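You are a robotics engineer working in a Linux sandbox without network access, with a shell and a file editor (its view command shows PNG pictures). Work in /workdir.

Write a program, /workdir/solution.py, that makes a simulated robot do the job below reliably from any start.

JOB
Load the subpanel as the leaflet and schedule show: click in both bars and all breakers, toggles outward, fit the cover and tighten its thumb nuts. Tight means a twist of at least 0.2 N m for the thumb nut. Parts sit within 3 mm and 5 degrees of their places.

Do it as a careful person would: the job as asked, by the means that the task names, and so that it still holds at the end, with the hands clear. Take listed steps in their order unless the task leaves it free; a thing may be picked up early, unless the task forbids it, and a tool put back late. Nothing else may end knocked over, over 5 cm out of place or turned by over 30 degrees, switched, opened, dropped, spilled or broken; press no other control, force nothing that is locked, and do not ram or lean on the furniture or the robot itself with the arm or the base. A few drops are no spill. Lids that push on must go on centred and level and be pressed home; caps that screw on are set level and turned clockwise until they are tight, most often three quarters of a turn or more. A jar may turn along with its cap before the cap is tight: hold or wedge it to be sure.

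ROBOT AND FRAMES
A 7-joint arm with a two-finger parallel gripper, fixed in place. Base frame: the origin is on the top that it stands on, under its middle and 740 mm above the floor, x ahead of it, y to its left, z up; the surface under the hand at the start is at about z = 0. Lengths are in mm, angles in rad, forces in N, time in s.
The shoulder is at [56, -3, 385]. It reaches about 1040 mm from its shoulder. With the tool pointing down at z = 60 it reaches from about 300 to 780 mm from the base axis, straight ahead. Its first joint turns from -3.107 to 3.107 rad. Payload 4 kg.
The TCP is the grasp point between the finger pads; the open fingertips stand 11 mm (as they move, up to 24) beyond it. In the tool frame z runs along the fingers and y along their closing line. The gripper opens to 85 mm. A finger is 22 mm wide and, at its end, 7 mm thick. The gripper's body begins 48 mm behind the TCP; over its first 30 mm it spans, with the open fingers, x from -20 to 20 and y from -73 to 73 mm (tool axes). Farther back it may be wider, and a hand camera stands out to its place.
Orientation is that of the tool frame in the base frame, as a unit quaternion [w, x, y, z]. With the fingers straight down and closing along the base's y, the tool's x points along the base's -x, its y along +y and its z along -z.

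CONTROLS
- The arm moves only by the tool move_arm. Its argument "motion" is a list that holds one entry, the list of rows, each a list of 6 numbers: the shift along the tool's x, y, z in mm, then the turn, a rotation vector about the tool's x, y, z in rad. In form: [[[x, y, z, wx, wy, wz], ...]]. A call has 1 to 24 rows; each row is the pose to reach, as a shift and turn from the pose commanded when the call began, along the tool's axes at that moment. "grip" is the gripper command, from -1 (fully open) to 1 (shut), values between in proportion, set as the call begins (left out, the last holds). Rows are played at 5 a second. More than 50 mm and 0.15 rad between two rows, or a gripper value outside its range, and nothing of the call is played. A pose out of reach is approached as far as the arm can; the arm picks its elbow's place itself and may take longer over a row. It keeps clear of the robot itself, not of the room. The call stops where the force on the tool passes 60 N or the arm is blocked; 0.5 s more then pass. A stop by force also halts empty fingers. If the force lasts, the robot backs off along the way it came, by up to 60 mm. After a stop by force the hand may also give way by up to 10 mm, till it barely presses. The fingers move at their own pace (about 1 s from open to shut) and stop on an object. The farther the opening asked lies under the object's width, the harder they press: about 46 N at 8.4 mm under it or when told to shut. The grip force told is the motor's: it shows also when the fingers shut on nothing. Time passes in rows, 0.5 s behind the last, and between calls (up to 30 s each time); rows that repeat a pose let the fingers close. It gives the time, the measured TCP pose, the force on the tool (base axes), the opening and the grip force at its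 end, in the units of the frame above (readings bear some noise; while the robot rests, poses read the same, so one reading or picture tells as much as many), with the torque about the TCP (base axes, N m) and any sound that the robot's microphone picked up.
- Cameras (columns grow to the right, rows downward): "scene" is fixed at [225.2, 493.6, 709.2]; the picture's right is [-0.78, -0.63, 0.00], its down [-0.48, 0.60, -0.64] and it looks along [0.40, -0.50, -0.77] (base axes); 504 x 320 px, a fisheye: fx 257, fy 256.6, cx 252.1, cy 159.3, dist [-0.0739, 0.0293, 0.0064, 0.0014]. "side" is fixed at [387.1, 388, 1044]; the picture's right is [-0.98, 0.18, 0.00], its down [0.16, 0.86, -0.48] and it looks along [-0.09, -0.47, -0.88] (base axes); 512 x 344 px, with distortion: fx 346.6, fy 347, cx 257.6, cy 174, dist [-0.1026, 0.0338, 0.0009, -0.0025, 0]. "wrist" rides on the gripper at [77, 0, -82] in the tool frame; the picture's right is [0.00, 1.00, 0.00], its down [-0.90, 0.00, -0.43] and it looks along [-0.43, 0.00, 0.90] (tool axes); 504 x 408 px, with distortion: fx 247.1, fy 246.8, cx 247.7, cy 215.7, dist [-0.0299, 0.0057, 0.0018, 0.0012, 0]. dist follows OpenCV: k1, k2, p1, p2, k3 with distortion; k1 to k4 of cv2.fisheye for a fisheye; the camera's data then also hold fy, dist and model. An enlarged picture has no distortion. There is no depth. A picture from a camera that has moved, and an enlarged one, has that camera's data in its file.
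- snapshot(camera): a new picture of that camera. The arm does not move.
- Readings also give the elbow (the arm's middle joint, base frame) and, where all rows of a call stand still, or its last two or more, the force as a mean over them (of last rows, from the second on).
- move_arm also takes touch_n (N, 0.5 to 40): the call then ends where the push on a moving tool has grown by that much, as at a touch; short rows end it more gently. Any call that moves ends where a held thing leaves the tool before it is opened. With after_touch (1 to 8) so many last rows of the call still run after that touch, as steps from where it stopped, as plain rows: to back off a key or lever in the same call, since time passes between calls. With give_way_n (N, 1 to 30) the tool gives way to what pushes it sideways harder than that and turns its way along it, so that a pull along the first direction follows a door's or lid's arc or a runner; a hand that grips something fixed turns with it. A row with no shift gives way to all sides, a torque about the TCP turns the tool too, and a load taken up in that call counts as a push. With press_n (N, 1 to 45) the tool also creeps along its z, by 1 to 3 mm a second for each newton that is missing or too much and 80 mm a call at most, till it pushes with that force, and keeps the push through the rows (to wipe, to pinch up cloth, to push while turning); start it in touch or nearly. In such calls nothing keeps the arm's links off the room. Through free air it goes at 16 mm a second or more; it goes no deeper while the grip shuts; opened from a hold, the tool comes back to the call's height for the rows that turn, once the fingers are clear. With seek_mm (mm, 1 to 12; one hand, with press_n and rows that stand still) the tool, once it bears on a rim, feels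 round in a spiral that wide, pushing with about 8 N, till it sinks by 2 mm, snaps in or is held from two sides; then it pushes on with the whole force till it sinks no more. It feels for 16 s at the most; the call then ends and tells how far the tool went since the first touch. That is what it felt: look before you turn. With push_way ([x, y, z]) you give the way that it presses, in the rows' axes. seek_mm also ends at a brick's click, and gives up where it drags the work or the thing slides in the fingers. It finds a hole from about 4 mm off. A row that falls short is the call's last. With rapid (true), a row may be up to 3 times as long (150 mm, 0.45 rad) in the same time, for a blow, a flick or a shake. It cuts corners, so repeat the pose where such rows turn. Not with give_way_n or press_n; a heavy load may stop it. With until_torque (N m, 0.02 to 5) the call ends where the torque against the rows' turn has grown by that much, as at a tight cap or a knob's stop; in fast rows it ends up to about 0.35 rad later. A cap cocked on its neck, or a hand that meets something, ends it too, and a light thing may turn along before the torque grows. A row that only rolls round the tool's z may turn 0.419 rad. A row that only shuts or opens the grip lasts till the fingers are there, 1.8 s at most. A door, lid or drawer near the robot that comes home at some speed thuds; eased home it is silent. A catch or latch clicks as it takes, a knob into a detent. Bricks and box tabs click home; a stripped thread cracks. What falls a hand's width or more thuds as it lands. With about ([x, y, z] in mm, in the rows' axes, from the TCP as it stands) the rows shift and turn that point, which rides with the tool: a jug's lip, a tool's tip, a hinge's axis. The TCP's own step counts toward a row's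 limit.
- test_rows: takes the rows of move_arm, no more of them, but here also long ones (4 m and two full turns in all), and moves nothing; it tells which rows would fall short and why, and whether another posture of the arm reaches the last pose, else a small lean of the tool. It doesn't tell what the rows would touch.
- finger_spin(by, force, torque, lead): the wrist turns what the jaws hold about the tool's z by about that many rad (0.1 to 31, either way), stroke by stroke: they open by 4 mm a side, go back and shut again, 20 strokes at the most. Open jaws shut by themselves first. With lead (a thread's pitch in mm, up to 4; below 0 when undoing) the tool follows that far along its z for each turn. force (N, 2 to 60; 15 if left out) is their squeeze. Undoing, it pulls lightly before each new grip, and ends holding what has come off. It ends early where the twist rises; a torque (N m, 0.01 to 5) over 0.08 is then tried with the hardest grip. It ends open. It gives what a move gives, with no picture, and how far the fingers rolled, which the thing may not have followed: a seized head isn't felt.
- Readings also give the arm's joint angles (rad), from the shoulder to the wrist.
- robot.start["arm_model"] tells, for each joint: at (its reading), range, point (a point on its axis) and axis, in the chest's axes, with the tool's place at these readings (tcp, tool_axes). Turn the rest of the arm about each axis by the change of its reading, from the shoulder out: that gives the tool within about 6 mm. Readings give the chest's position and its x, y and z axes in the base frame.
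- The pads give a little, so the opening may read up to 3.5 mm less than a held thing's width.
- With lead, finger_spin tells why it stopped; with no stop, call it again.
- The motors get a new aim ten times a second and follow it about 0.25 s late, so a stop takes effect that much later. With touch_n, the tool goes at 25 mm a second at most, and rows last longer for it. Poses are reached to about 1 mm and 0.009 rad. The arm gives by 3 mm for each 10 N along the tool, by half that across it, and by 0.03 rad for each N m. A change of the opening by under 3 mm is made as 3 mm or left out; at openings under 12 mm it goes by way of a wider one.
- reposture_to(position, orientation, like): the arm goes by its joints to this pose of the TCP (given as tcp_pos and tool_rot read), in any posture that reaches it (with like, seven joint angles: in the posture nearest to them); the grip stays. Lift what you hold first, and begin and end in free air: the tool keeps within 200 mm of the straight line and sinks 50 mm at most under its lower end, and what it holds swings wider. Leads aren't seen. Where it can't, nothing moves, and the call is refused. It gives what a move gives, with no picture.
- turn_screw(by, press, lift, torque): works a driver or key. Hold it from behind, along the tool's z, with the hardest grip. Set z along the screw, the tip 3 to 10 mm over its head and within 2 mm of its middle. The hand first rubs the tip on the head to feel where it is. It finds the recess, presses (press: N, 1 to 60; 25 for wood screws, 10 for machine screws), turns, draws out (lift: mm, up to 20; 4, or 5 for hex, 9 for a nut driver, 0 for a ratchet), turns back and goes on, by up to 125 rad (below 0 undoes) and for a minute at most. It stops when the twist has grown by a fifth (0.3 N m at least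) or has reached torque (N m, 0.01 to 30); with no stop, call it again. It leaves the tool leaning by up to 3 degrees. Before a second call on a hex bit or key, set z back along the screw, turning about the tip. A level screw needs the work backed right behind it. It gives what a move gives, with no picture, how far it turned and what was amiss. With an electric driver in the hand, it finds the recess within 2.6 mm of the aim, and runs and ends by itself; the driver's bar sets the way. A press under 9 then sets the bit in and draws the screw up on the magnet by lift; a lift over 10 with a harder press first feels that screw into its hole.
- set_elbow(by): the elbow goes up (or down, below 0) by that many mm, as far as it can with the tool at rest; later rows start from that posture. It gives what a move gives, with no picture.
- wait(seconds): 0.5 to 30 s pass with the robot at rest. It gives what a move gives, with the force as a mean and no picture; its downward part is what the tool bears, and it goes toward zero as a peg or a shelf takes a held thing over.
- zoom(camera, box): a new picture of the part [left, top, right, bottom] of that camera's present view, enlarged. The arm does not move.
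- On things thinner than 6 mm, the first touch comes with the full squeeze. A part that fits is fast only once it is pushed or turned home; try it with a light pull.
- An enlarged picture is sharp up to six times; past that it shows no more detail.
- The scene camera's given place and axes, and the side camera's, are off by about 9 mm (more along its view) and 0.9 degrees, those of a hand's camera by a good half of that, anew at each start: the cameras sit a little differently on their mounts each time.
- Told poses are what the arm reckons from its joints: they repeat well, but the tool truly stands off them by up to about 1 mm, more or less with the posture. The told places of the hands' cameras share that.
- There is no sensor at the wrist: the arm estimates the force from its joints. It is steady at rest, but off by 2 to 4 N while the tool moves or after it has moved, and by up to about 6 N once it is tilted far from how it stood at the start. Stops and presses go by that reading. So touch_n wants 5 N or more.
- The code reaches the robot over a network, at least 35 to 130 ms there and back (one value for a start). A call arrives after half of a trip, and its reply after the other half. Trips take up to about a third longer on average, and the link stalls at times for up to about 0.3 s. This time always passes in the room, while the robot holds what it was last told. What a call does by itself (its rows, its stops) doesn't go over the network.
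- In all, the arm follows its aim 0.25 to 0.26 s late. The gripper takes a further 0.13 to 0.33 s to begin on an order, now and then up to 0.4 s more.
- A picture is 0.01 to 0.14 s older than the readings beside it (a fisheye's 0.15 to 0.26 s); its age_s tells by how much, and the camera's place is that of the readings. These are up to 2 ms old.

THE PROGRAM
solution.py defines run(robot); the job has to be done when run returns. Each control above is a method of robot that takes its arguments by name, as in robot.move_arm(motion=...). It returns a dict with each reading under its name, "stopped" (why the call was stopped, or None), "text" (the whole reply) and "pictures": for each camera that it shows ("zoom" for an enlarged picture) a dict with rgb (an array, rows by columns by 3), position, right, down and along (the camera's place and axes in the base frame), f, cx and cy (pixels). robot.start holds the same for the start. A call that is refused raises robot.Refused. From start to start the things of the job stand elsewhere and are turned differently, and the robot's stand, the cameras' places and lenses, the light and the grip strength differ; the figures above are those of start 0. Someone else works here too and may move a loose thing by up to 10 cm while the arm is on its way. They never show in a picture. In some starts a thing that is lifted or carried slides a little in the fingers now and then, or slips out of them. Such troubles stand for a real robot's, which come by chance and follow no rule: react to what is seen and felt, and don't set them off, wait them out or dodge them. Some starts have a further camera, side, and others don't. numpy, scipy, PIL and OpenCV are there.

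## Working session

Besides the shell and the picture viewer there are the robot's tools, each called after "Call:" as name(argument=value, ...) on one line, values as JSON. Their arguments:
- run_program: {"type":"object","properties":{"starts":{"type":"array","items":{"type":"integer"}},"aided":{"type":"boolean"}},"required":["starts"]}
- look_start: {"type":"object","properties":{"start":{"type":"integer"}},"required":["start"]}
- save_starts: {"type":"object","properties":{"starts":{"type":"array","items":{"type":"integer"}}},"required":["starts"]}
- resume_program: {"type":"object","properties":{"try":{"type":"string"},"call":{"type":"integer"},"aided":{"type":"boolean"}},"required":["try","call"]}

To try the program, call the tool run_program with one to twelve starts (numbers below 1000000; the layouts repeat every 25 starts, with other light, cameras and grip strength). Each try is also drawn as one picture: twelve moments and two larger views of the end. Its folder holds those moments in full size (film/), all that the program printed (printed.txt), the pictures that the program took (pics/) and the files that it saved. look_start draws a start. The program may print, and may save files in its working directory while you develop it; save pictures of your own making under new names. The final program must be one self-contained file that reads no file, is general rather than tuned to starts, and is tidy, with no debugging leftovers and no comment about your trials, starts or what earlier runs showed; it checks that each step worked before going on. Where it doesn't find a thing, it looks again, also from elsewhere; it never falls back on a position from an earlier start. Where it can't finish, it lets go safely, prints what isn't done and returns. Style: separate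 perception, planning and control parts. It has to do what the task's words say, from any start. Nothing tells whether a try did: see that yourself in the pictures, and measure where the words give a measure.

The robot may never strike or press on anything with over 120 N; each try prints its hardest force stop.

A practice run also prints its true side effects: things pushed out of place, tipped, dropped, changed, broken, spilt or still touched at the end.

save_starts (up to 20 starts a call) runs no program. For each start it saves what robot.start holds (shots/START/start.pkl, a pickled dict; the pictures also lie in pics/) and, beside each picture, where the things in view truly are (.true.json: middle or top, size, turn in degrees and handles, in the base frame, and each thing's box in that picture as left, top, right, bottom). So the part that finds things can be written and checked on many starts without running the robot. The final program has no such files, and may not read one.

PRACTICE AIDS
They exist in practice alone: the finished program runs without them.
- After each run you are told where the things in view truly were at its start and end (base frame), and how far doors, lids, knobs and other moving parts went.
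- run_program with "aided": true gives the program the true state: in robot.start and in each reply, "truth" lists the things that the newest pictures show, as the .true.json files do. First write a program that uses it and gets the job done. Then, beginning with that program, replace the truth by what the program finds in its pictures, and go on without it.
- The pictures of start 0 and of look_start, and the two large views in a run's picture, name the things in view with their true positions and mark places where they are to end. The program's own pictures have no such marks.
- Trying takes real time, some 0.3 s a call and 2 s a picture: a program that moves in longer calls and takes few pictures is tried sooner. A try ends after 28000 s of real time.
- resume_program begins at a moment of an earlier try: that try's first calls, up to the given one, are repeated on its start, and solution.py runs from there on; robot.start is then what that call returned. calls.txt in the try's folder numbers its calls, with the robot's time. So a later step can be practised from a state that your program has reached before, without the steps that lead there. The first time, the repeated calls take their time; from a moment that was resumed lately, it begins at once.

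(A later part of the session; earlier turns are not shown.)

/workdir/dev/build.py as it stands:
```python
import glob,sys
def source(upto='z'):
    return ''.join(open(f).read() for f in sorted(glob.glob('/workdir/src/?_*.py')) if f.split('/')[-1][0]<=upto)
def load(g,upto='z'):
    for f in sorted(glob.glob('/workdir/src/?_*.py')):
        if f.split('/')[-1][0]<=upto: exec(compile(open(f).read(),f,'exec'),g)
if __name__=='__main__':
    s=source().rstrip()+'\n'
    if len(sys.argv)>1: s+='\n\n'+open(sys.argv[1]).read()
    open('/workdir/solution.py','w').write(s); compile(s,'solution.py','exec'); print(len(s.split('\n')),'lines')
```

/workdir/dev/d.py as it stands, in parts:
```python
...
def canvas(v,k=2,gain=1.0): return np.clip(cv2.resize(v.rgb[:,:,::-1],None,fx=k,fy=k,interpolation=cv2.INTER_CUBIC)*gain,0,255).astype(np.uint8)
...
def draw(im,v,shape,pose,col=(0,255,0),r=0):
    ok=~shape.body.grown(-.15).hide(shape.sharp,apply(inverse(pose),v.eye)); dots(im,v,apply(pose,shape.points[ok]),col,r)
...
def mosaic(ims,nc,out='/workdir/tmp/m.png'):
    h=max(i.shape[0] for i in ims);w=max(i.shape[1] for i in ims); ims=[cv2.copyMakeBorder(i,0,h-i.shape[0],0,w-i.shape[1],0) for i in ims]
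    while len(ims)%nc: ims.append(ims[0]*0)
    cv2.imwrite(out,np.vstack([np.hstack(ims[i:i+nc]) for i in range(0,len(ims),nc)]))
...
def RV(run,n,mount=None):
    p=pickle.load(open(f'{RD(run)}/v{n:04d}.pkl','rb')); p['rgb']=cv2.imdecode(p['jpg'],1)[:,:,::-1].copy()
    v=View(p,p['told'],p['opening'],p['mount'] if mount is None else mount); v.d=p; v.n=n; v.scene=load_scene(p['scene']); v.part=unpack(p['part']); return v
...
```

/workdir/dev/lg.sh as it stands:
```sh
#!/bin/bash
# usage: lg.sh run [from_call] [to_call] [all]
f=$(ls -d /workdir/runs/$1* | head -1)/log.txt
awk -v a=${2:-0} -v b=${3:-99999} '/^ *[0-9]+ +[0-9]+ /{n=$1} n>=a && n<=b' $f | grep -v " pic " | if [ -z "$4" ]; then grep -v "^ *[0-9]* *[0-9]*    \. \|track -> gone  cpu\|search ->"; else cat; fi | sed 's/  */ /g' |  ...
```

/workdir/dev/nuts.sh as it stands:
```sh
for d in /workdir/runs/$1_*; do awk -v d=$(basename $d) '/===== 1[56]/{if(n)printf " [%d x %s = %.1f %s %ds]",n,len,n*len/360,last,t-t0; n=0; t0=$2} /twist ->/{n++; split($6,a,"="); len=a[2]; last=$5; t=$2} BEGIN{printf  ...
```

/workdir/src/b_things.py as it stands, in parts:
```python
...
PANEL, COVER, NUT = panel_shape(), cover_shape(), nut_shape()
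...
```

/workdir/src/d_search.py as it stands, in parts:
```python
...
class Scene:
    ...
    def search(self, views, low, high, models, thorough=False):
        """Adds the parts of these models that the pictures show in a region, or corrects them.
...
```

```bash
cd /workdir && bash dev/nuts.sh 035; grep -n "60 N\|force on the tool passed\|passed" runs/035_start102/log.txt | cut -c1-260 | head; W=230 dev/lg.sh 035_start102 125 218 all | sed 's/ q \[[^]]*\]//; s/ el [0-9]*//' | cut -c1-200 | head -120
```

```text
035_start101 [9 x 265 = 6.6 True 231s] [17 x 130 = 6.1 True 240s]
035_start102 [9 x 265 = 6.6 True 216s] [17 x 130 = 6.1 True 279s]
035_start203 [9 x 265 = 6.6 True 210s] [17 x 130 = 6.1 True 234s]
035_start204 [10 x 265 = 7.4 True 248s] [9 x 265 = 6.6 True 217s]
035_start205 [9 x 265 = 6.6 True 214s] [26 x 130 = 9.4 True 454s]
035_start208 [9 x 265 = 6.6 True 214s] [18 x 130 = 6.5 True 254s]
035_start209 [9 x 265 = 6.6 True 230s] [17 x 130 = 6.1 True 255s]
035_start210 [9 x 265 = 6.6 True 253s] [17 x 130 = 6.1 True 254s]
035_start211 [9 x 265 = 6.6 True 215s] [17 x 130 = 6.1 True 235s]
035_start213 [9 x 265 = 6.6 True 236s] [9 x 265 = 6.6 True 220s]
035_start221 [9 x 265 = 6.6 True 246s] [17 x 130 = 6.1 True 240s]
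035_start224 [9 x 265 = 6.6 True 221s] [17 x 130 = 6.1 True 279s]
225: 157    330    . 5 press_n=32 push_way= p [297.7 257.1  62.5] F [ 0.4  2.2 -1.7] Tz -0.01 op 13.9 q [ 0.8  0.8 -0.   2.2  0.   0.2 -0.8] el 681 stops so far: 1, the hardest at 60 N stopped in row 2: the force on the tool passed its limit at 60 N (the readi
226: 158    331    . 5 press_n=45 push_way= p [297.7 257.5  62.2] F [-5.2 -5.5 42.9] Tz 0.04 op 13.9 q [ 0.8  0.8  0.   2.2  0.   0.2 -0.8] el 681 stops so far: 1, the hardest at 60 N
227: 159    332    . 2 p [297.9 257.2  62.4] F [0.6 1.5 7.1] Tz -0.19 op 13.9 q [ 0.8  0.8 -0.   2.2  0.   0.2 -0.8] el 682 stops so far: 1, the hardest at 60 N
228: 160    333    . 1 p [297.9 256.8  62.4] F [ 1.   1.8 -0.3] Tz -0.12 op 13.9 q [ 0.8  0.8 -0.   2.2  0.   0.2 -0.8] el 681 stops so far: 1, the hardest at 60 N
229: 161    334    . 1 p [297.5 255.8  72.9] F [ 1.3  0.9 -1.7] Tz -0.04 op 13.9 q [ 0.8  0.8 -0.   2.2  0.   0.2 -0.8] el 690 stops so far: 1, the hardest at 60 N
230: 162    334    . 1 p [298.2 254.6  73.6] F [-0.7  2.2 -2.9] Tz 0.01 op 13.9 q [ 0.8  0.8 -0.   2.2  0.   0.2 -0.8] el 691 stops so far: 1, the hardest at 60 N
231: 163    335    . 1 p [299.5 256.5  74.4] F [ 0.   1.7 -3.2] Tz -0.02 op 13.9 q [ 0.8  0.8  0.   2.2  0.   0.2 -0.8] el 692 stops so far: 1, the hardest at 60 N
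232: 164    336    . 1 p [298.8 256.   73.9] F [ 0.5  0.7 -3.7] Tz -0.18 op 13.9 q [ 0.8  0.8  0.   2.2  0.   0.2 -0.8] el 692 stops so far: 1, the hardest at 60 N
233: 165    337    . 1 p [299.  256.1  74.3] F [-0.6  0.1 -1.8] Tz -0.16 op 13.9 q [ 0.8  0.8 -0.   2.2  0.   0.2 -0.8] el 692 stops so far: 1, the hardest at 60 N
234: 166    338    . 4 touch_n=8.0 p [298.9 256.4  65. ] F [-1.2  0.5 -2.3] Tz 0.07 op 13.9 q [ 0.8  0.8 -0.   2.2  0.   0.2 -0.8] el 684 stops so far: 1, the hardest at 60 N
 125 292 . set_elbow by=300 p [ 497.2 -276.5 63.8] F [ 0.8 1.7 -2. ] Tz -0.04 op 26.0 OOR row 1
 126 292 fit take s=0.69 seen=0.94 [ 0.1 0.2 -0.1 -0. 0. -0.2]
 127 293 . 1 p [ 497.3 -276.4 63.7] F [ 0.6 1.7 -2.3] Tz -0.04 op 26.0
 128 295 . 8 touch_n=12 p [ 497.1 -276.4 28.7] F [-0.3 0.3 -0.8] Tz 0.09 op 26.0
 129 296 . 1 p [ 497.2 -276.5 29.2] F [-0.3 0.3 -0.9] Tz 0.09 op 26.0
 130 297 . 1 grip=1.0 p [ 497.3 -276.4 29.2] F [ 0. -0.1 -0.3] Tz 0.12 op 13.9
 131 299 . 3 p [ 497.1 -276.1 49.2] F [ 0. 2. -4.] Tz -0.13 op 13.9
 131 299 pick_up -> w=14 tilt=0 cpu=0.1
 132 303 . 20 p [298.1 256.9 111.9] F [ 1. 1.2 -1.4] Tz -0.05 op 13.9
 133 303 in_hand s=0.53 seen=0.76 w=197 [-0.1 1.1 0.3 -0. -0. -0.1] 
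 133 303 carry -> place=True tilt=0 cpu=0.8
 133 303 install 
 133 303 fit install s=0.60 seen=0.38 [ 0.2 -0.5 0.3 0. -0. 0. ]
 134 305 . 1 p [299.6 257.3 111.2] F [ 1.1 1.3 -1.7] Tz -0.05 op 13.9
 135 307 . 8 touch_n=10 p [299.3 257.1 76. ] F [0.2 2.3 0.3] Tz -0.08 op 13.9
 136 308 . 1 p [299.1 256.6 74.1] F [ 0.2 1.7 -0.2] Tz 0.06 op 13.9
 137 309 . 3 touch_n=8.0 p [299.5 257.3 69.2] F [-0.4 0.9 -0.6] Tz -0.22 op 13.9 stopped in row 3: touch
 138 311 . 5 press_n=32 push_way= p [299.6 257.2 68.9] F [-2.5 -3.6 32.7] Tz -0.14 op 13.9
 139 312 . 5 press_n=45 push_way= p [300.3 257. 62. ] F [-0.7 -4.3 34.4] Tz -0.26 op 13.9
 140 313 . 1 p [300.3 257. 62. ] F [2.7 1.9 3.9] Tz -0.1 op 13.9
 141 314 . 1 p [298.9 255.7 72.4] F [-0.1 1.2 -2.4] Tz -0.06 op 13.9
 142 315 . 1 p [298.1 257.8 73.8] F [ 1.5 2. -3.2] Tz -0.21 op 13.9
 143 316 . 1 p [298.6 256.7 74.3] F [ 0.9 1.5 -2.2] Tz 0.03 op 13.9
 144 316 . 1 p [297.2 256.9 74.3] F [ 1. 2.2 -3.5] Tz -0.19 op 13.9
 145 317 . 1 p [298.8 256.7 74. ] F [ 0.6 0.7 -3. ] Tz -0.26 op 13.9
 146 318 . 4 touch_n=8.0 p [297.7 257.2 65.4] F [ 0.5 1.2 -2.8] Tz 0.11 op 13.9
 147 320 . 5 press_n=32 push_way= p [297.5 257.3 62. ] F [-5.6 -3.2 33.6] Tz -0.05 op 13.9
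 148 322 . 5 press_n=45 push_way= p [297.6 257.4 62. ] F [-4.9 -4.8 44.9] Tz -0.19 op 13.9
 149 323 . 2 p [297.3 256.8 62. ] F [0.1 2.2 3.4] Tz -0.11 op 13.9
 150 323 . 1 p [297.2 256.6 62.6] F [ 0.7 1.6 -1.7] Tz -0.14 op 13.9
 151 324 . 1 p [297.2 256.4 74.7] F [-0.2 1.4 -3.5] Tz -0.22 op 13.9
 152 325 . 1 p [299.2 256.9 74.5] F [-1. 1.2 -2.2] Tz -0.2 op 13.9
 153 326 . 1 p [300.2 257.5 74.2] F [-1.4 -0.1 -1.2] Tz -0.14 op 13.9
 154 326 . 1 p [300.1 256. 73.9] F [-0.6 0.9 -2.4] Tz -0.19 op 13.9
 155 327 . 1 p [300.4 258.1 74.9] F [-0.6 1.2 -1.6] Tz 0.01 op 13.9
 156 329 . 4 touch_n=8.0 p [299.3 257.3 65.2] F [-0.6 2.3 -0.4] Tz 0.04 op 13.9
 157 330 . 5 press_n=32 push_way= p [297.7 257.1 62.5] F [ 0.4 2.2 -1.7] Tz -0.01 op 13.9 stops so far: 1, the hardest at 60 N stopped in row 2: the force on the tool passed its limit at 60 
 158 331 . 5 press_n=45 push_way= p [297.7 257.5 62.2] F [-5.2 -5.5 42.9] Tz 0.04 op 13.9 stops so far: 1, the hardest at 60 N
 159 332 . 2 p [297.9 257.2 62.4] F [0.6 1.5 7.1] Tz -0.19 op 13.9 stops so far: 1, the hardest at 60 N
 160 333 . 1 p [297.9 256.8 62.4] F [ 1. 1.8 -0.3] Tz -0.12 op 13.9 stops so far: 1, the hardest at 60 N
 161 334 . 1 p [297.5 255.8 72.9] F [ 1.3 0.9 -1.7] Tz -0.04 op 13.9 stops so far: 1, the hardest at 60 N
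 162 334 . 1 p [298.2 254.6 73.6] F [-0.7 2.2 -2.9] Tz 0.01 op 13.9 stops so far: 1, the hardest at 60 N
 163 335 . 1 p [299.5 256.5 74.4] F [ 0. 1.7 -3.2] Tz -0.02 op 13.9 stops so far: 1, the hardest at 60 N
 164 336 . 1 p [298.8 256. 73.9] F [ 0.5 0.7 -3.7] Tz -0.18 op 13.9 stops so far: 1, the hardest at 60 N
 165 337 . 1 p [299. 256.1 74.3] F [-0.6 0.1 -1.8] Tz -0.16 op 13.9 stops so far: 1, the hardest at 60 N
 166 338 . 4 touch_n=8.0 p [298.9 256.4 65. ] F [-1.2 0.5 -2.3] Tz 0.07 op 13.9 stops so far: 1, the hardest at 60 N
 167 340 . 5 press_n=32 push_way= p [297.9 257.3 62.2] F [-4.2 -2.5 30.1] Tz -0.16 op 13.9 stops so far: 1, the hardest at 60 N
 168 341 . 5 press_n=45 push_way= p [297.9 257.4 62.2] F [-8.1 -4.7 46.8] Tz -0.3 op 13.9 stops so far: 1, the hardest at 60 N
 169 342 . 2 p [297.8 257. 62.2] F [-1. 1.9 2.3] Tz -0.11 op 13.9 stops so far: 1, the hardest at 60 N
 170 343 . 1 p [297.2 255.6 72.6] F [ 0.9 0.1 -4. ] Tz -0.29 op 13.9 stops so far: 1, the hardest at 60 N
 171 344 . 1 p [299.2 256.6 73. ] F [ 0.4 1. -4.3] Tz -0.3 op 13.9 stops so far: 1, the hardest at 60 N
 172 345 . 1 p [298.6 257.5 73.9] F [ 2.1 0.8 -3. ] Tz 0.05 op 13.9 stops so far: 1, the hardest at 60 N
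 173 346 . 1 p [299.6 258. 74.4] F [-1.1 1.8 -1.3] Tz -0.1 op 13.9 stops so far: 1, the hardest at 60 N
 174 347 . 4 touch_n=8.0 p [298.9 257.5 64.8] F [-0.8 1.2 -1.3] Tz 0.06 op 13.9 stops so far: 1, the hardest at 60 N
 175 349 . 5 press_n=32 push_way= p [298.1 257.1 62.1] F [-6.2 -1.4 33.7] Tz 0.06 op 13.9 stops so far: 1, the hardest at 60 N
 176 350 . 5 press_n=45 push_way= p [298.1 257.3 62.1] F [-4.7 -5.1 41.8] Tz -0.25 op 13.9 stops so far: 1, the hardest at 60 N
 177 351 . 1 p [298.1 257.1 62.1] F [-1.8 2.4 7.6] Tz -0.11 op 13.9 stops so far: 1, the hardest at 60 N
 178 352 . 1 p [298.1 256.4 62.3] F [-1.4 2.7 -0.1] Tz -0.08 op 13.9 stops so far: 1, the hardest at 60 N
 179 352 . 1 p [298.3 255.8 73.9] F [-0.1 1.5 -2.3] Tz -0.16 op 13.9 stops so far: 1, the hardest at 60 N
 180 353 . 1 p [298. 255.8 74.4] F [ 0.4 0.7 -2.5] Tz -0.25 op 13.9 stops so far: 1, the hardest at 60 N
 181 354 . 1 p [297.2 255.4 74.3] F [ 1.4 1.7 -2.9] Tz -0.09 op 13.9 stops so far: 1, the hardest at 60 N
 182 355 . 1 p [298.4 255.7 73.8] F [ 1.1 1.4 -2.6] Tz -0.12 op 13.9 stops so far: 1, the hardest at 60 N
 183 355 . 1 p [298.1 255.9 74.4] F [ 1.2 2.3 -2.7] Tz -0.07 op 13.9 stops so far: 1, the hardest at 60 N
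 184 357 . 4 touch_n=8.0 p [296.9 255.7 64.9] F [ 1. 2. -0.2] Tz 0.02 op 13.9 stops so far: 1, the hardest at 60 N
 185 358 . 5 press_n=32 push_way= p [297.8 256.3 62.1] F [-2. -1. 30.] Tz 0.01 op 13.9 stops so far: 1, the hardest at 60 N
 186 360 . 5 press_n=45 push_way= p [297.9 256.4 62.1] F [-2.1 -3.7 42.2] Tz -0.11 op 13.9 stops so far: 1, the hardest at 60 N
 187 361 . 2 p [297.8 256.3 62.2] F [0.8 4.1 4.3] Tz 0.01 op 13.9 stops so far: 1, the hardest at 60 N
 188 362 . 1 p [297.7 256.3 62.2] F [ 0.4 5.1 -0.3] Tz -0.05 op 13.9 stops so far: 1, the hardest at 60 N
 189 362 . 1 p [296.3 255.1 74.4] F [ 0.1 1.9 -3.2] Tz -0.18 op 13.9 stops so far: 1, the hardest at 60 N
 190 363 . 1 p [297.1 258. 74. ] F [ 0.1 0.4 -1.4] Tz -0.02 op 13.9 stops so far: 1, the hardest at 60 N
 191 364 . 1 p [298. 258.3 74.5] F [-1.3 0.9 -1.3] Tz -0.07 op 13.9 stops so far: 1, the hardest at 60 N
 192 365 . 4 touch_n=8.0 p [296.6 257.5 65. ] F [ 0.3 1. -1.9] Tz 0.0 op 13.9 stops so far: 1, the hardest at 60 N
 193 367 . 5 press_n=32 push_way= p [298.4 257. 62.1] F [-0.8 -5. 32.8] Tz -0.06 op 13.9 stops so far: 1, the hardest at 60 N
 194 368 . 5 press_n=45 push_way= p [298.4 257.1 62.1] F [-3.6 -4.1 45.5] Tz -0.23 op 13.9 stops so far: 1, the hardest at 60 N
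 195 369 . 2 p [298.2 256.9 62.1] F [0.5 1.8 3.8] Tz -0.17 op 13.9 stops so far: 1, the hardest at 60 N
 196 370 . 1 p [296.8 256.4 72.3] F [ 1.5 0.9 -4.1] Tz -0.18 op 13.9 stops so far: 1, the hardest at 60 N
 197 371 . 1 p [299.9 255.8 73.2] F [ 0.7 1.3 -2.7] Tz -0.07 op 13.9 stops so far: 1, the hardest at 60 N
 198 372 . 1 p [299.7 255.7 73.7] F [ 0. 1.3 -3.1] Tz -0.24 op 13.9 stops so far: 1, the hardest at 60 N
 199 373 . 1 p [299.7 255.5 74. ] F [-0.1 1.5 -3.7] Tz -0.16 op 13.9 stops so far: 1, the hardest at 60 N
 200 374 . 1 p [300.5 256. 74.6] F [-0.4 0. -1.9] Tz -0.07 op 13.9 stops so far: 1, the hardest at 60 N
 201 375 . 4 touch_n=8.0 p [299.6 256.3 64.7] F [ 0. 2.2 -2.5] Tz -0.17 op 13.9 stops so far: 1, the hardest at 60 N
 202 377 . 5 press_n=32 push_way= p [298.4 257.1 62.2] F [-7.3 0.9 32.9] Tz -0.17 op 13.9 stops so far: 1, the hardest at 60 N
 203 378 . 5 press_n=45 push_way= p [298.4 257.2 62.2] F [-9.3 -2.2 43.8] Tz 0.05 op 13.9 stops so far: 1, the hardest at 60 N
 204 379 . 2 p [298.4 257.1 62.3] F [-0.3 4.2 3.7] Tz -0.27 op 13.9 stops so far: 1, the hardest at 60 N
 205 380 . 1 p [298. 256.3 62. ] F [-0.2 3.2 -0.1] Tz -0.23 op 13.9 stops so far: 1, the hardest at 60 N
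 206 381 . 1 p [297.7 256.1 73.7] F [ 0.7 0.5 -2.1] Tz -0.2 op 13.9 stops so far: 1, the hardest at 60 N
 207 382 . 1 p [301.3 258.1 73.5] F [-0.6 1.3 -2.8] Tz -0.19 op 13.9 stops so far: 1, the hardest at 60 N
 208 382 . 1 p [299.4 258.3 74.4] F [ 0.3 2.2 -3.2] Tz -0.18 op 13.9 stops so far: 1, the hardest at 60 N
 209 383 . 1 p [299.9 258.4 74. ] F [-1.2 0.9 -2.7] Tz -0.12 op 13.9 stops so far: 1, the hardest at 60 N
 210 384 . 1 p [301.5 258.9 74.2] F [ 0.6 0.5 -2.6] Tz -0.14 op 13.9 stops so far: 1, the hardest at 60 N
 211 385 . 4 touch_n=8.0 p [300.4 258.2 64.5] F [ 0.3 1.9 -1.7] Tz 0.03 op 13.9 stops so far: 1, the hardest at 60 N
 212 387 . 5 press_n=32 push_way= p [300.2 257.3 62.1] F [-2.2 -4.6 34.1] Tz 0.01 op 13.9 stops so far: 1, the hardest at 60 N
 213 388 . 5 press_n=45 push_way= p [300.3 257.4 62.1] F [-4.2 -5.5 45. ] Tz 0.17 op 13.9 stops so far: 1, the hardest at 60 N
 214 389 . 2 p [300.3 257.3 62.1] F [2. 1.8 2.5] Tz 0.06 op 13.9 stops so far: 1, the hardest at 60 N
 215 390 . 1 p [299. 256.9 71.6] F [-1.3 1.8 -1.4] Tz -0.19 op 13.9 stops so far: 1, the hardest at 60 N
 216 391 . 3 p [299.7 257.3 112.8] F [ 1.1 1.4 -2.6] Tz -0.21 op 13.9 stops so far: 1, the hardest at 60 N
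 216 391 SETBACK it does not go in
 216 391 PRINT neutral bar, left holder: it does not go in; trying again
 216 391 recover 
 217 396 . 19 p [ 495.8 -277.5 54.1] F [-0.2 1.5 -2.2] Tz -0.15 op 13.9 stops so far: 1, the hardest at 60 N
 218 396 in_hand s=0.50 seen=0.79 w=195 [-0.1 1.1 4. 1.8 -0. -0.3] SLID
```

```bash
cd /workdir && cat > dev/presses.py <<'E'
import sys,glob,re
for d in sorted(glob.glob(f'/workdir/runs/{sys.argv[1]}_*')):
    lo,hi=int(sys.argv[2]),int(sys.argv[3]); k=-1; out=[]; on=False; z0=None
    for l in open(d+'/log.txt'):
        m=re.search(r'fill ===== (\d+)',l)
        if m: k=int(m[1])
        if not lo<=k<=hi: continue
        if re.search(r'\d install',l): on=True; out.append(f'| {k}:'); z0=None
        if 'let_go' in l or 'SETBACK' in l:
            if on and 'SETBACK' in l: out.append('X')
            on=False
        if not on: continue
        m=re.search(r' p \[\s*(\S+)\s+(\S+)\s+(\S+?)\s*\] F \[\s*(\S+)\s+(\S+)\s+(\S+?)\s*\]',l)
        if not m: continue
        z,F=float(m[3]),float(m[6]); snap='*' if 'snap' in l or 'click' in l.split('heard')[-1] and 'heard' in l else ''
        if 'touch_n=10' in l: z0=z-9 if 'touch' not in l.split(' el ')[-1] else None; 
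        if z0 is None: continue
        if 'touch_n=8' in l: out.append(f"t{z-z0:.1f}{snap}" + ('' if 'touch' in l.split(' el ')[-1] else '?'))
        p=re.search(r'press_n=(\d+)',l)
        if p: out.append(f"p{p[1]}:{z-z0:.1f}{snap}")
    print(d.split('start')[1],' '.join(out)[:int(sys.argv[4]) if len(sys.argv)>4 else 400])
E
python dev/presses.py 035 0 1 260; python dev/presses.py 031 0 1 260;  python dev/presses.py 035 2 13 420
```

```text
101 | 0: t3.9 p32:2.7* | 1: t1.5 p32:0.2*
102 | 0: t2.2 p32:1.9 p45:-5.0 t-1.6? p32:-5.0 p45:-5.0 t-1.8? p32:-4.5 p45:-4.8 t-2.0? p32:-4.8 p45:-4.8 t-2.2? p32:-4.9 p45:-4.9 t-2.1? p32:-4.9 p45:-4.9 t-2.0? p32:-4.9 p45:-4.9 t-2.3? p32:-4.8 p45:-4.8 t-2.5? p32:-4.9 p45:-4.9 X | 0: t2.6 p32:1.5* | 1: t3.7 p1
203 | 0: t3.3 p32:2.2* | 1: t2.4 p32:0.9*
204 | 0: t1.1? p32:0.0* | 1: t3.2 p10:0.4 p32:-0.6*
205 | 0: t3.2 p10:3.0 t5.8 p10:2.9 t5.4 p10:2.2 p32:1.0* | 1: t2.4 p32:1.3*
208 | 0: t0.6 p32:-0.6* | 1: t1.3 p32:0.2*
209 | 0: t1.8 p32:0.6* | 1: t3.0 p32:1.6*
210 | 0: t1.1 p32:0.1* | 1: t1.7 p32:0.6*
211 | 0: t2.5 p32:1.2* | 1: t1.8 p32:0.7*
213 | 0: t2.0 p32:0.8* | 1: t2.7 p32:1.3*
221 | 0: t2.7 p32:1.4* | 1: t2.6 p32:1.3*
224 | 0: t1.5 p32:0.2* | 1: t1.0? p32:-0.1*
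2 | 0: t2.5 p32:1.2* | 1: t1.9 p32:0.5*
29 | 0: t0.8? p32:-0.4* | 1: t4.7 t1.9 p32:0.7*
3 | 0: t1.8 p32:0.5* | 1: t2.2 p32:0.9*
35 | 0: t2.0 p32:0.7* | 1: t2.0 p32:0.8*
36 | 0: t3.1 p32:1.5* | 1: t2.0 p32:0.8*
46 | 0: t2.8 p32:1.5*
49 | 0: t1.0 p32:-0.3* | 1: t1.9 p32:0.4*
5 | 0: t2.1 p32:1.0* | 1: t5.3 t3.7 t3.8 t3.5 t3.5 t3.5 t3.8 t3.6 t4.6 X | 1: t1.7 p32:0.7*
101 | 2: t1.7 p32:0.2* | 3: t-0.3 p32:-1.6* | 4: t1.5 p32:0.4* | 5: t1.1 p32:-0.2* | 6: t1.6 p32:0.3* | 7: t2.9 p32:1.6* | 8: t1.7? p32:0.9* | 9: t1.9 p32:0.7* | 10: t1.4 p32:0.0* | 11: t2.9 p32:1.5* | 12: t2.0 p32:0.9* | 13: t1.7 p32:0.6*
102 | 2: t9.0 p10:-1.1 p32:-2.3* | 3: t0.8? p32:-0.2* | 4: t1.5 p32:0.3* | 5: t1.3 p32:-0.2* | 6: t0.6 p32:-1.1* | 7: t1.8 p32:0.7* | 8: t2.1 p32:0.8* | 9: t2.2 p32:1.2* | 10: t2.0 p32:1.1* | 11: t2.2 p32:0.9* | 12: t2.6 p32:1.5* | 13: t2.2 p32:1.1*
203 | 2: t1.5 p32:-0.1* | 3: t-0.3 p32:-1.7* | 4: t1.1 p32:0.0* | 5: t0.2 p32:-1.1* | 6: t0.2? p32:-0.8* | 7: t2.0 p32:0.8* | 8: t0.8 p32:-1.2* | 9: t1.4 p32:0.2* | 10: t1.5 p32:0.3* | 11: t3.3 p32:2.8 p45:1.8* | 12: t5.6 p10:2.5 p32:0.6* | 13: t2.2 p32:0.8*
204 | 2: t0.9? p32:-0.4* | 3: t-0.6? p32:-1.8* | 4: t1.8 p32:0.4* | 5: t0.6? p32:-0.5* | 6: t-0.2? p32:-1.3* | 7: t1.4 p32:0.4* | 8: t2.0 p32:0.7* | 9: t2.0? p32:0.9* | 10: X | 10: t2.2 p32:0.9* | 11: t2.5 p32:0.8* | 12: t1.7 p32:0.5* | 13: t1.2 p32:0.1*
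205 | 2: t-0.1? p32:-0.9* | 3: t1.3 p32:-0.1* | 4: t3.6 p10:3.3 p32:2.1* | 5: t-0.4 p32:-1.4* | 6: t0.5 p32:-0.7* | 7: t1.4 p32:0.3* | 8: t1.4 p32:0.0* | 9: t1.6 p32:0.2* | 10: t1.6 p32:0.4* | 11: t1.7 p32:0.2* | 12: t1.6 p32:0.4* | 13: t1.2 p32:0.0*
208 | 2: t1.5 p32:0.0* | 3: t-0.9 p32:-1.9* | 4: t2.2 p32:0.9* | 5: t1.5 p32:0.2* | 6: t1.0 p32:-0.2* | 7: t1.4 p32:0.3* | 8: t2.7 p32:1.5* | 9: t0.8 p32:-0.5* | 10: t1.2 p32:0.3* | 11: t1.4 p32:0.0* | 12: t1.6 p32:0.3* | 13: t1.3 p32:0.2*
209 | 2: t0.1? p32:-0.9* | 3: t0.2 p32:-1.3* | 4: t1.7 p32:0.6* | 5: t-0.2 p32:-1.5* | 6: t5.7 p10:5.7 t6.0 p10:5.9 t6.9 p10:5.6 t5.5 p10:5.4 t5.3 p10:5.8 t5.6 p10:5.9 t5.5 p10:4.3* t7.3 p10:4.1* t5.4 p10:6.0 X | 6: t1.9 p32:0.4* | 7: t1.6 p32:0.2* | 8: t0.7 p32:-0.7* | 9: t0.5 p32:-0.4* | 10: t2.0 p32:0.5* | 11: t2.1 p32:0.6* | 12: t2.0 p32:0.8* | 13: t2.1 p32:0.9*
210 | 2: t1.3 p32:0.0* | 3: t4.8 p10:0.2 p32:-1.2* | 4: t0.7 p32:-0.6* | 5: t1.7 p32:0.3* | 6: t2.1 p32:0.8* | 7: t2.6 p32:1.4* | 8: t2.4? p32:1.2* | 9: t2.2 p32:1.3* | 10: t0.8 p32:-0.5* | 11: t2.1 p32:1.8 p45:1.0* | 12: t2.5 p32:1.7* | 13: t1.2 p32:0.3*
211 | 2: t0.5 p32:-0.7* | 3: t-0.2 p32:-1.5* | 4: t0.6 p32:-0.8* | 5: t0.7 p32:-0.8* | 6: t0.5 p32:-0.7* | 7: t1.5 p32:0.3* | 8: t1.7 p32:0.2* | 9: t1.4 p32:0.1* | 10: t0.9 p32:-0.5* | 11: t1.9 p32:0.5* | 12: t2.5 p32:1.1* | 13: t1.7 p32:0.4*
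213 | 2: t2.0? p32:0.6* | 3: t-0.7? p32:-1.7* | 4: t1.1? p32:-0.1* | 5: t1.2 p32:0.0* | 6: t-0.1 p32:-1.3* | 7: t1.7 p32:0.5* | 8: t1.6 p32:0.4* | 9: t5.8 p10:6.3 t5.6 p10:6.0 t5.8 p10:6.0 t5.8 p10:6.3 t6.0 p10:6.3 t6.0 p10:5.8 t6.9 p10:7.1 t6.9 p10:6.5 t6.5 p10:6.2 X | 9: t2.9 p32:1.7* | 10: X | 10: X | 10: t1.9 p32:0.6* | 11: t1.3 p32:0.8 p45:-0.4* | 12: t2.2 p32:0.7* | 13: t5.8 p10:1.4 p32:0.0*
221 | 2: t0.4? p32:0.1 p45:-0.8* | 3: t0.5 p32:-0.6* | 4: t1.5 p32:0.2* | 5: t1.3 p32:0.1* | 6: t0.8 p32:-0.1* | 7: t1.1 p32:-0.3* | 8: t1.2? p32:0.3* | 9: t2.1 p32:0.8* | 10: X | 10: t1.1 p32:-0.4* | 11: t1.7 p32:1.0 p45:0.5* | 12: t1.6 p32:0.1* | 13: t1.7 p32:0.7*
224 | 2: t1.1 p32:-0.3* | 3: t-0.4 p32:-1.8* | 4: t2.1 p32:0.4* | 5: t1.8 p32:0.6* | 6: t0.7 p32:-0.6* | 7: t2.0 p32:0.8* | 8: t2.3 p32:1.0* | 9: t2.0 p32:0.7* | 10: t4.2 p10:2.5* | 11: t1.8 p32:0.3* | 12: t1.3 p32:0.1* | 13: t1.3 p32:-0.1*
```

```bash
cd /workdir && f() { W=260 dev/lg.sh $1 $2 $3 all | sed 's/ el [0-9]*//; s/push_way= //; s/stops so far[^N]*N//' | cut -c1-170; }; echo 204; f 035_start204 612 621 | grep -v "track\|search"; echo 213; f 035_start213 702 709| grep -v "track\|search";  f 035_start213 725 732| grep -v "track\|search"; echo 221; f 035_start221 572 579| grep -v "track\|search"
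```

```text
204
 612 1118 . 1 p [ 91.3 491.8 102.8] F [-0.9 -0.3 -2.9] Tz -0.15 op 54.1 q [ 1.7 0.8 0.3 1.7 -0.4 0.7 -1.2]
 613 1120 . 8 touch_n=12 p [ 90.9 491.8 67. ] F [-0.6 -0.8 -1.5] Tz 0.1 op 54.1 q [ 1.7 0.9 0.3 1.7 -0.4 0.6 -1.1]
 614 1121 . 1 p [ 90.9 491.8 67.4] F [-0.6 -0.7 -1.6] Tz 0.07 op 54.1 q [ 1.7 0.9 0.3 1.7 -0.4 0.6 -1.1]
 615 1123 . 1 grip=1.0 p [ 90.8 491.8 67.8] F [-1. -1.3 -1. ] Tz 0.08 op 42.2 q [ 1.7 0.9 0.3 1.7 -0.4 0.6 -1.1]
 616 1124 . 3 p [ 91. 491.2 87.6] F [ 0.5 -1.2 -1.8] Tz -0.08 op 42.2 q [ 1.7 0.9 0.3 1.7 -0.4 0.6 -1.2]
 616 1124 pick_up -> w=42 tilt=0 cpu=0.1
 617 1128 . 17 p [336.2 210.1 158. ] F [ 0. -1.9 -2.5] Tz 0.13 op 42.2 q [ 0.9 0.5 0.3 2.2 -0.3 0.5 -0.3]
 618 1128 in_hand s=0.58 seen=0.39 w=265 [-0.2 -0.1 -0.3 -0. 0. 0. ] 
 618 1128 carry -> place=True tilt=0 cpu=1.5
 618 1128 install 
 618 1128 fit install s=0.59 seen=0.12 [ 0.1 2.6 -0. 0. 0. -0. ]
 619 1130 . 1 p [337.3 210. 159. ] F [-0.3 -1.8 -2.8] Tz 0.07 op 42.2 q [ 0.9 0.5 0.3 2.2 -0.3 0.5 -0.3]
 620 1132 . 14 touch_n=10 p [336.8 209.8 133.9] F [-1.4 -2.1 -0.7] Tz 0.2 op 42.2 q [ 0.8 0.6 0.2 2.2 -0.3 0.4 -0.3] stopped in row 8: touch
 621 1133 . 2 p [338. 209.8 158. ] F [-1.1 -0.9 -2.8] Tz -0.09 op 42.2 q [ 0.8 0.5 0.3 2.2 -0.3 0.5 -0.3]
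 621 1133 SETBACK something is in its way
 621 1133 PRINT 20 A breaker, right column, place 3: something is in its way; trying again
 621 1133 recover 
213
 702 1348 . 1 p [ 31.6 371. 67.6] F [0.8 2.7 0.6] Tz -0.07 op 54.0 q [ 1.7 0.8 0.1 2.1 -0.3 0.2 -0.8]
 703 1350 . 1 grip=1.0 p [ 31.4 370.9 67.6] F [0.6 2.5 0.8] Tz -0.06 op 42.0 q [ 1.7 0.8 0.1 2.1 -0.3 0.2 -0.8]
 704 1352 . 3 p [ 31.7 371.1 87.7] F [-0.6 3. -1.7] Tz -0.17 op 42.0 q [ 1.7 0.7 0.1 2.1 -0.3 0.3 -0.8]
 704 1352 pick_up -> w=42 tilt=0 cpu=0.1
 705 1355 . 14 p [336. 208.4 157.7] F [-0.5 2.7 -1.4] Tz -0.09 op 42.0 q [ 0.9 0.5 0.3 2.2 -0.3 0.5 -0.3]
 706 1355 in_hand s=0.60 seen=0.39 w=282 [-0.2 -0.7 -0.3 -0.1 -0. -0. ] 
 706 1355 carry -> place=True tilt=0 cpu=1.4
 706 1355 install 
 706 1355 fit install s=0.62 seen=0.13 [ 0. 2.7 -0.1 0. 0. -0. ]
 707 1358 . 1 p [338.5 209. 158.3] F [-0.3 1.8 -1. ] Tz 0.05 op 42.0 q [ 0.9 0.5 0.3 2.2 -0.3 0.5 -0.3]
 708 1360 . 14 touch_n=10 p [337.3 208.4 132.9] F [-1.7 3.4 -2.4] Tz -0.04 op 42.0 q [ 0.8 0.6 0.3 2.2 -0.4 0.4 -0.3] stopped in row 7: touch
 709 1361 . 2 p [338.6 209.9 159.3] F [-0.2 3.1 -1. ] Tz -0.08 op 42.0 q [ 0.9 0.5 0.3 2.2 -0.3 0.5 -0.3]
 709 1361 SETBACK something is in its way
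 709 1361 PRINT 20 A breaker, right column, place 3: something is in its way; trying again
 709 1361 recover 
 725 1390 . 1 grip=1.0 p [ 31. 371.3 67.8] F [1. 1.7 1.3] Tz -0.11 op 42.0 q [ 1.8 0.8 0.3 2.1 -0.7 0.3 0.6]
 726 1392 . 3 p [ 30.5 371.1 87.9] F [-0.1 2.8 -1.5] Tz -0.15 op 42.0 q [ 1.9 0.7 0.3 2.1 -0.6 0.4 0.5]
 726 1392 pick_up -> w=42 tilt=0 cpu=0.1
 727 1397 . 21 p [335.3 207.4 159. ] F [-1. 3.5 -1.1] Tz 0.02 op 42.0 q [ 1.2 0.6 0.8 2.2 -0.8 0.6 0.2]
 728 1398 . set_elbow by=300 p [336.4 207.8 158.7] F [ 0.9 3.6 -2.2] Tz -0.14 op 42.0 q [ 0.9 0.5 0.4 2.2 -0.4 0.5 -0.2] OOR row 1
 729 1398 in_hand s=0.60 seen=0.39 w=303 [ 0.4 -0.4 -0.3 -0.1 -0.1 0. ] 
 729 1398 carry -> place=True tilt=0 cpu=1.5
 729 1398 install 
 729 1398 fit install s=0.63 seen=0.13 [-0. 2.7 0.2 0. -0. -0. ]
 730 1401 . 1 p [337.4 208.3 159.7] F [ 0.4 3.7 -1.7] Tz -0.06 op 42.0 q [ 0.9 0.5 0.4 2.2 -0.4 0.5 -0.2]
 731 1403 . 14 touch_n=10 p [337.1 208.5 133. ] F [ 0.7 2.1 -2. ] Tz -0.03 op 42.0 q [ 0.9 0.6 0.3 2.2 -0.5 0.4 -0.2] stopped in row 7: touch
 732 1404 . 2 p [338.8 209.3 159.6] F [ 1.1 2.4 -1.1] Tz -0.04 op 42.0 q [ 0.9 0.5 0.4 2.2 -0.4 0.5 -0.2]
 732 1404 SETBACK something is in its way
 732 1404 PRINT 20 A breaker, right column, place 3: something is in its way; trying again
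 732 1404 recover 
221
 572 1113 . 1 grip=1.0 p [212.7 429.1 67.9] F [ 0.1 0.1 -0.6] Tz 0.22 op 42.0 q [ 1.1 0.9 -0.3 1.8 0.4 0.5 1. ]
 573 1114 . 3 p [212. 429.2 87.9] F [ 0.5 0.6 -4.2] Tz 0.0 op 42.0 q [ 1. 0.8 -0.3 1.8 0.4 0.5 1. ]
 573 1114 pick_up -> w=42 tilt=0 cpu=0.2
 574 1118 . 18 p [336.4 206.3 173.4] F [-1.7 3.1 -2.2] Tz 0.12 op 42.0 q [ 0.7 0.5 0.1 2.2 -0.1 0.5 0.2]
 575 1122 . 17 p [334.6 108.1 158.6] F [-1.2 1.3 -1.4] Tz 0.02 op 42.0 q [ 0.6 0.5 0.3 2.3 -0.3 0.4 -0. ]
 576 1122 in_hand s=0.54 seen=0.43 w=230 [ 0.3 0. -0. -0. -0. -0. ] 
 576 1122 carry -> place=True tilt=0 cpu=1.6
 576 1122 install 
 576 1122 fit install s=0.56 seen=0.12 [-0. 2.5 -0.2 0. -0. -0. ]
 577 1125 . 1 p [336.2 108.2 158.1] F [-0.9 2.1 -0.8] Tz 0.07 op 42.0 q [ 0.6 0.5 0.3 2.3 -0.3 0.4 -0. ]
 578 1127 . 14 touch_n=10 p [335.8 108.3 133. ] F [0.2 1.8 0. ] Tz 0.12 op 42.0 q [ 0.5 0.5 0.2 2.3 -0.4 0.3 0. ] stopped in row 7: touch
 579 1128 . 2 p [335.9 108.5 159.7] F [-0.4 0.7 -2.2] Tz -0.01 op 42.0 q [ 0.6 0.5 0.3 2.3 -0.3 0.4 -0. ]
 579 1128 SETBACK something is in its way
 579 1128 PRINT 20 A breaker, right column, place 3: something is in its way; trying again
 579 1128 recover 
```

```bash
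cd /workdir && for d in runs/035_*; do echo -n "${d##*start}: "; awk '/fill =====/{k=$5} /fit install/{gsub(/[\[\]]/," "); printf "%s(%s %s %s) ",k,$7,$8,$9}' $d/log.txt; echo; done; cat > /tmp/v.py <<'E'
import sys; sys.path.insert(0,'/workdir/dev')
from d import *
ims=[]
for run,n in (('035_start204',618),('035_start221',576)):
    v=RV(run,n); im=canvas(v,1.6); draw(im,v,PANEL,v.scene.panel); ims+=[canvas(v,1.6),im]
mosaic(ims,2)
E
python /tmp/v.py
```

```text
101: 0(0.2 -0.2 0.5) 1(-1. -0.5 0.9) 2(0.6 0.4 0.4) 3(0.2 -0.4 0.4) 4(-0. 0.1 0.3) 5(0.1 0.2 0.2) 6(-0.1 0.1 0.3) 7(-0.1 -0.1 0.3) 8(0.1 -0.1 0.3) 9(-0.5 0.2 0.1) 10(0.2 -0.2 0.3) 11(0.2 0.5 0.2) 12(-0.4 -0.5 0.3) 13(0.1 -0.2 0.2) 14(0.7 1. 0.9) 15(0.6 -0.6 0.2) 16(-1.4 0.3 0.3) 
102: 0(0.2 -0.5 0.3) 0(0.4 0.2 0.) 1(0. 0.2 -0.3) 2(-0.6 1.5 0.5) 3(-3.1 -0.3 0.1) 4(0.1 -0.1 -0.1) 5(-0. 0. 0.2) 6(0.1 0.3 0.1) 7(-0.3 -0.3 0.1) 8(-0. 0.2 -0.2) 9(0.1 -0.1 0.1) 10(0.1 -0.1 -0.4) 11(-0.4 0.3 -0.2) 12(0.4 0.2 0.3) 13(-0. 0.1 0.1) 14(-0.3 -0.1 0.9) 15(-0.1 -1. -0.1) 16(0.2 0.7 0.1) 
203: 0(-0.1 0.5 -0.) 1(0.1 -0.8 0.2) 2(-0. -0. -0.1) 3(0.1 0.5 0.3) 4(-0. -0.3 -0.1) 5(-0.2 0.1 0.2) 6(-0.3 0.3 -0.2) 7(0.1 0. -0.1) 8(0.8 -0.8 0.) 9(-0.3 -0. -0.2) 10(0.1 -1.8 -0.1) 11(-0.4 1.9 -0.2) 12(0. -0.4 -0.2) 13(-0.1 -0. -0.4) 14(0.4 1.1 0.6) 15(1.1 0.1 -0.5) 16(-1.2 0.5 0.) 
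204: 0(-0.2 -0.5 -0.) 1(0.7 0.9 0.1) 2(-0.7 -0.6 -0.1) 3(-0.2 0.2 0.3) 4(-0.3 -0.1 0.1) 5(0.4 0. -0.) 6(-0.2 0. 0.3) 7(0. -0.1 0.3) 8(0.5 0.1 -0.4) 9(-0.3 0.4 0.) 10(0.1 2.6 -0.) 10(0. -0.1 -0.2) 11(0.3 0.1 -0.4) 12(-0.5 0.1 0.1) 13(0.1 0.3 0.3) 14(0.1 -0.6 0.7) 15(-0.1 -0.1 0.2) 16(-0.4 -0.5 -0.3) 
205: 0(0.3 -0. -0.3) 1(3. 1.1 0.) 2(0.4 0.7 0.1) 3(0.1 0.2 -0.1) 4(-0.4 -0.4 0.) 5(-0.1 0.5 0.1) 6(0. -0.4 0.1) 7(-0.2 0.2 0.) 8(0.1 0. -0.3) 9(0.2 -0.3 -0.) 10(0.1 -0. -0.1) 11(-0.4 0.3 -0.1) 12(0.1 0. -0.2) 13(0.1 -0.1 0.) 14(-0.2 0.5 0.3) 15(0.1 0. 0.7) 16(0.3 -0.1 -0.3) 
208: 0(0.2 -0.2 -0.) 1(-0. 0.5 0.3) 2(0.4 -0.2 0.1) 3(-0.1 0.2 0.2) 4(-0.1 -0.4 0.2) 5(-0. 0.4 -0.) 6(0.1 -0.2 -0.) 7(0. 0.1 -0.) 8(-0.3 -0. -0.1) 9(-0. 0.2 0.1) 10(-0. 0.1 -0.2) 11(0.2 -0.1 -0.) 12(-0.2 -0.3 -0.2) 13(-0.1 0.2 0.2) 14(0.2 0.4 0.1) 15(-0. -0.4 0.4) 16(0.5 0.3 0.4) 
209: 0(0.5 -0.4 0.) 1(-0.5 0.3 0.3) 2(0.5 -0.3 0.2) 3(-0.4 -0. 0.1) 4(0.4 0. 0.) 5(0. 0.2 0.1) 6(0. -0.2 0.3) 6(0.2 0.3 0.2) 7(-0.2 0.1 0.3) 8(-0.2 -0.3 0.) 9(0.1 0.3 0.1) 10(0.1 -0.2 0.) 11(-0. 0.4 -0.1) 12(0. -0.2 -0.1) 13(-0.1 -0. -0.1) 14(0.2 -0.1 0.1) 15(-0.1 -0.4 -0.2) 16(1.2 2. -0.6) 
210: 0(-0.1 -0.2 -0.) 1(0.2 0.2 0.3) 2(-0.1 -0.2 -0.1) 3(0.3 0.2 0.1) 4(0. 0. 0.2) 5(-0. -0.1 -0.1) 6(-0.3 0.1 -0.) 7(0.4 0.2 -0.1) 8(-0.6 -0.3 -0.3) 9(0.3 0.1 -0.) 10(0.2 -0.6 -0.) 11(-0.1 0.6 -0.1) 12(-0.3 0.2 -0.1) 13(0.4 -0.3 0.1) 14(-0.1 0.6 0.2) 15(0.2 -0.1 0.1) 16(0.3 0.3 0.7) 
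211: 0(-0.1 0.1 0.5) 1(-0.1 -0.4 0.4) 2(0.2 0.2 0.4) 3(0.2 -0. 0.5) 4(0. -0.1 0.4) 5(-0.2 -0.1 0.2) 6(-0. 0.2 0.2) 7(-0.1 0.1 0.2) 8(0.4 -0.1 0.2) 9(-0.2 -0.1 0.1) 10(0.1 -0. 0.2) 11(0. 0.2 0.3) 12(-0.2 -0.4 0.) 13(-0.1 0.2 0.3) 14(0.1 0.2 0.6) 15(0.7 -0.9 -0.2) 16(-0.5 0.8 -0.5) 
213: 0(0. -0.3 -0.4) 1(0.1 0.4 0.1) 2(-0.5 -0.2 -0.4) 3(0.4 -0.1 -0.1) 4(-0. 0.5 -0.1) 5(0. -0.1 -0.2) 6(-0.2 0.2 0.) 7(0.3 -0.2 0.1) 8(-0.2 -0. -0.) 9(-0.1 0.3 -0.) 9(0.2 0.5 0.) 10(0. 2.7 -0.1) 10(-0. 2.7 0.2) 10(-0.1 0.7 0.) 11(0.3 -0.2 -0.1) 12(-0.1 -0.5 -0.2) 13(-0.2 0.1 -0.2) 14(0.4 0.2 -0.1) 15(-0. 0. -0.5) 16(0.3 0.3 0.2) 
221: 0(-0.2 0.4 -0.) 1(0.1 -0.6 0.1) 2(0.6 0.4 0.3) 3(-0.3 -0.2 0.) 4(-0.2 0.2 0.1) 5(-0. 0.2 0.1) 6(-0.2 -0.3 0.2) 7(-0.3 0.1 -0.1) 8(1.1 -0.4 -0.2) 9(-0.5 0.1 -0.) 10(-0. 2.5 -0.2) 10(0.1 2.6 0.1) 11(-0.4 -2.2 -0.) 12(0.1 -0.2 -0.) 13(-0. -0.1 -0.2) 14(0.1 0.3 0.3) 15(0.8 -0.5 -0.8) 16(-1.1 0.5 0.1) 
224: 0(0.2 -0.2 -0.1) 1(0.3 0.8 0.1) 2(-0.4 -0.4 0.1) 3(0.2 -0.2 0.2) 4(0. 0.3 -0.1) 5(0.2 -0.1 0.1) 6(-0.2 -0.1 0.2) 7(0.4 0.1 -0.1) 8(-0.6 0.2 -0.) 9(-0.1 0.2 -0.) 10(0.2 -0.5 0.2) 11(0.1 0.7 0.1) 12(-0.1 -0.2 -0.1) 13(0.4 -0.2 0.3) 14(-0.2 0.2 0.4) 15(-0.1 -0.5 -0.2) 16(0.4 0.9 0.1) 
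```

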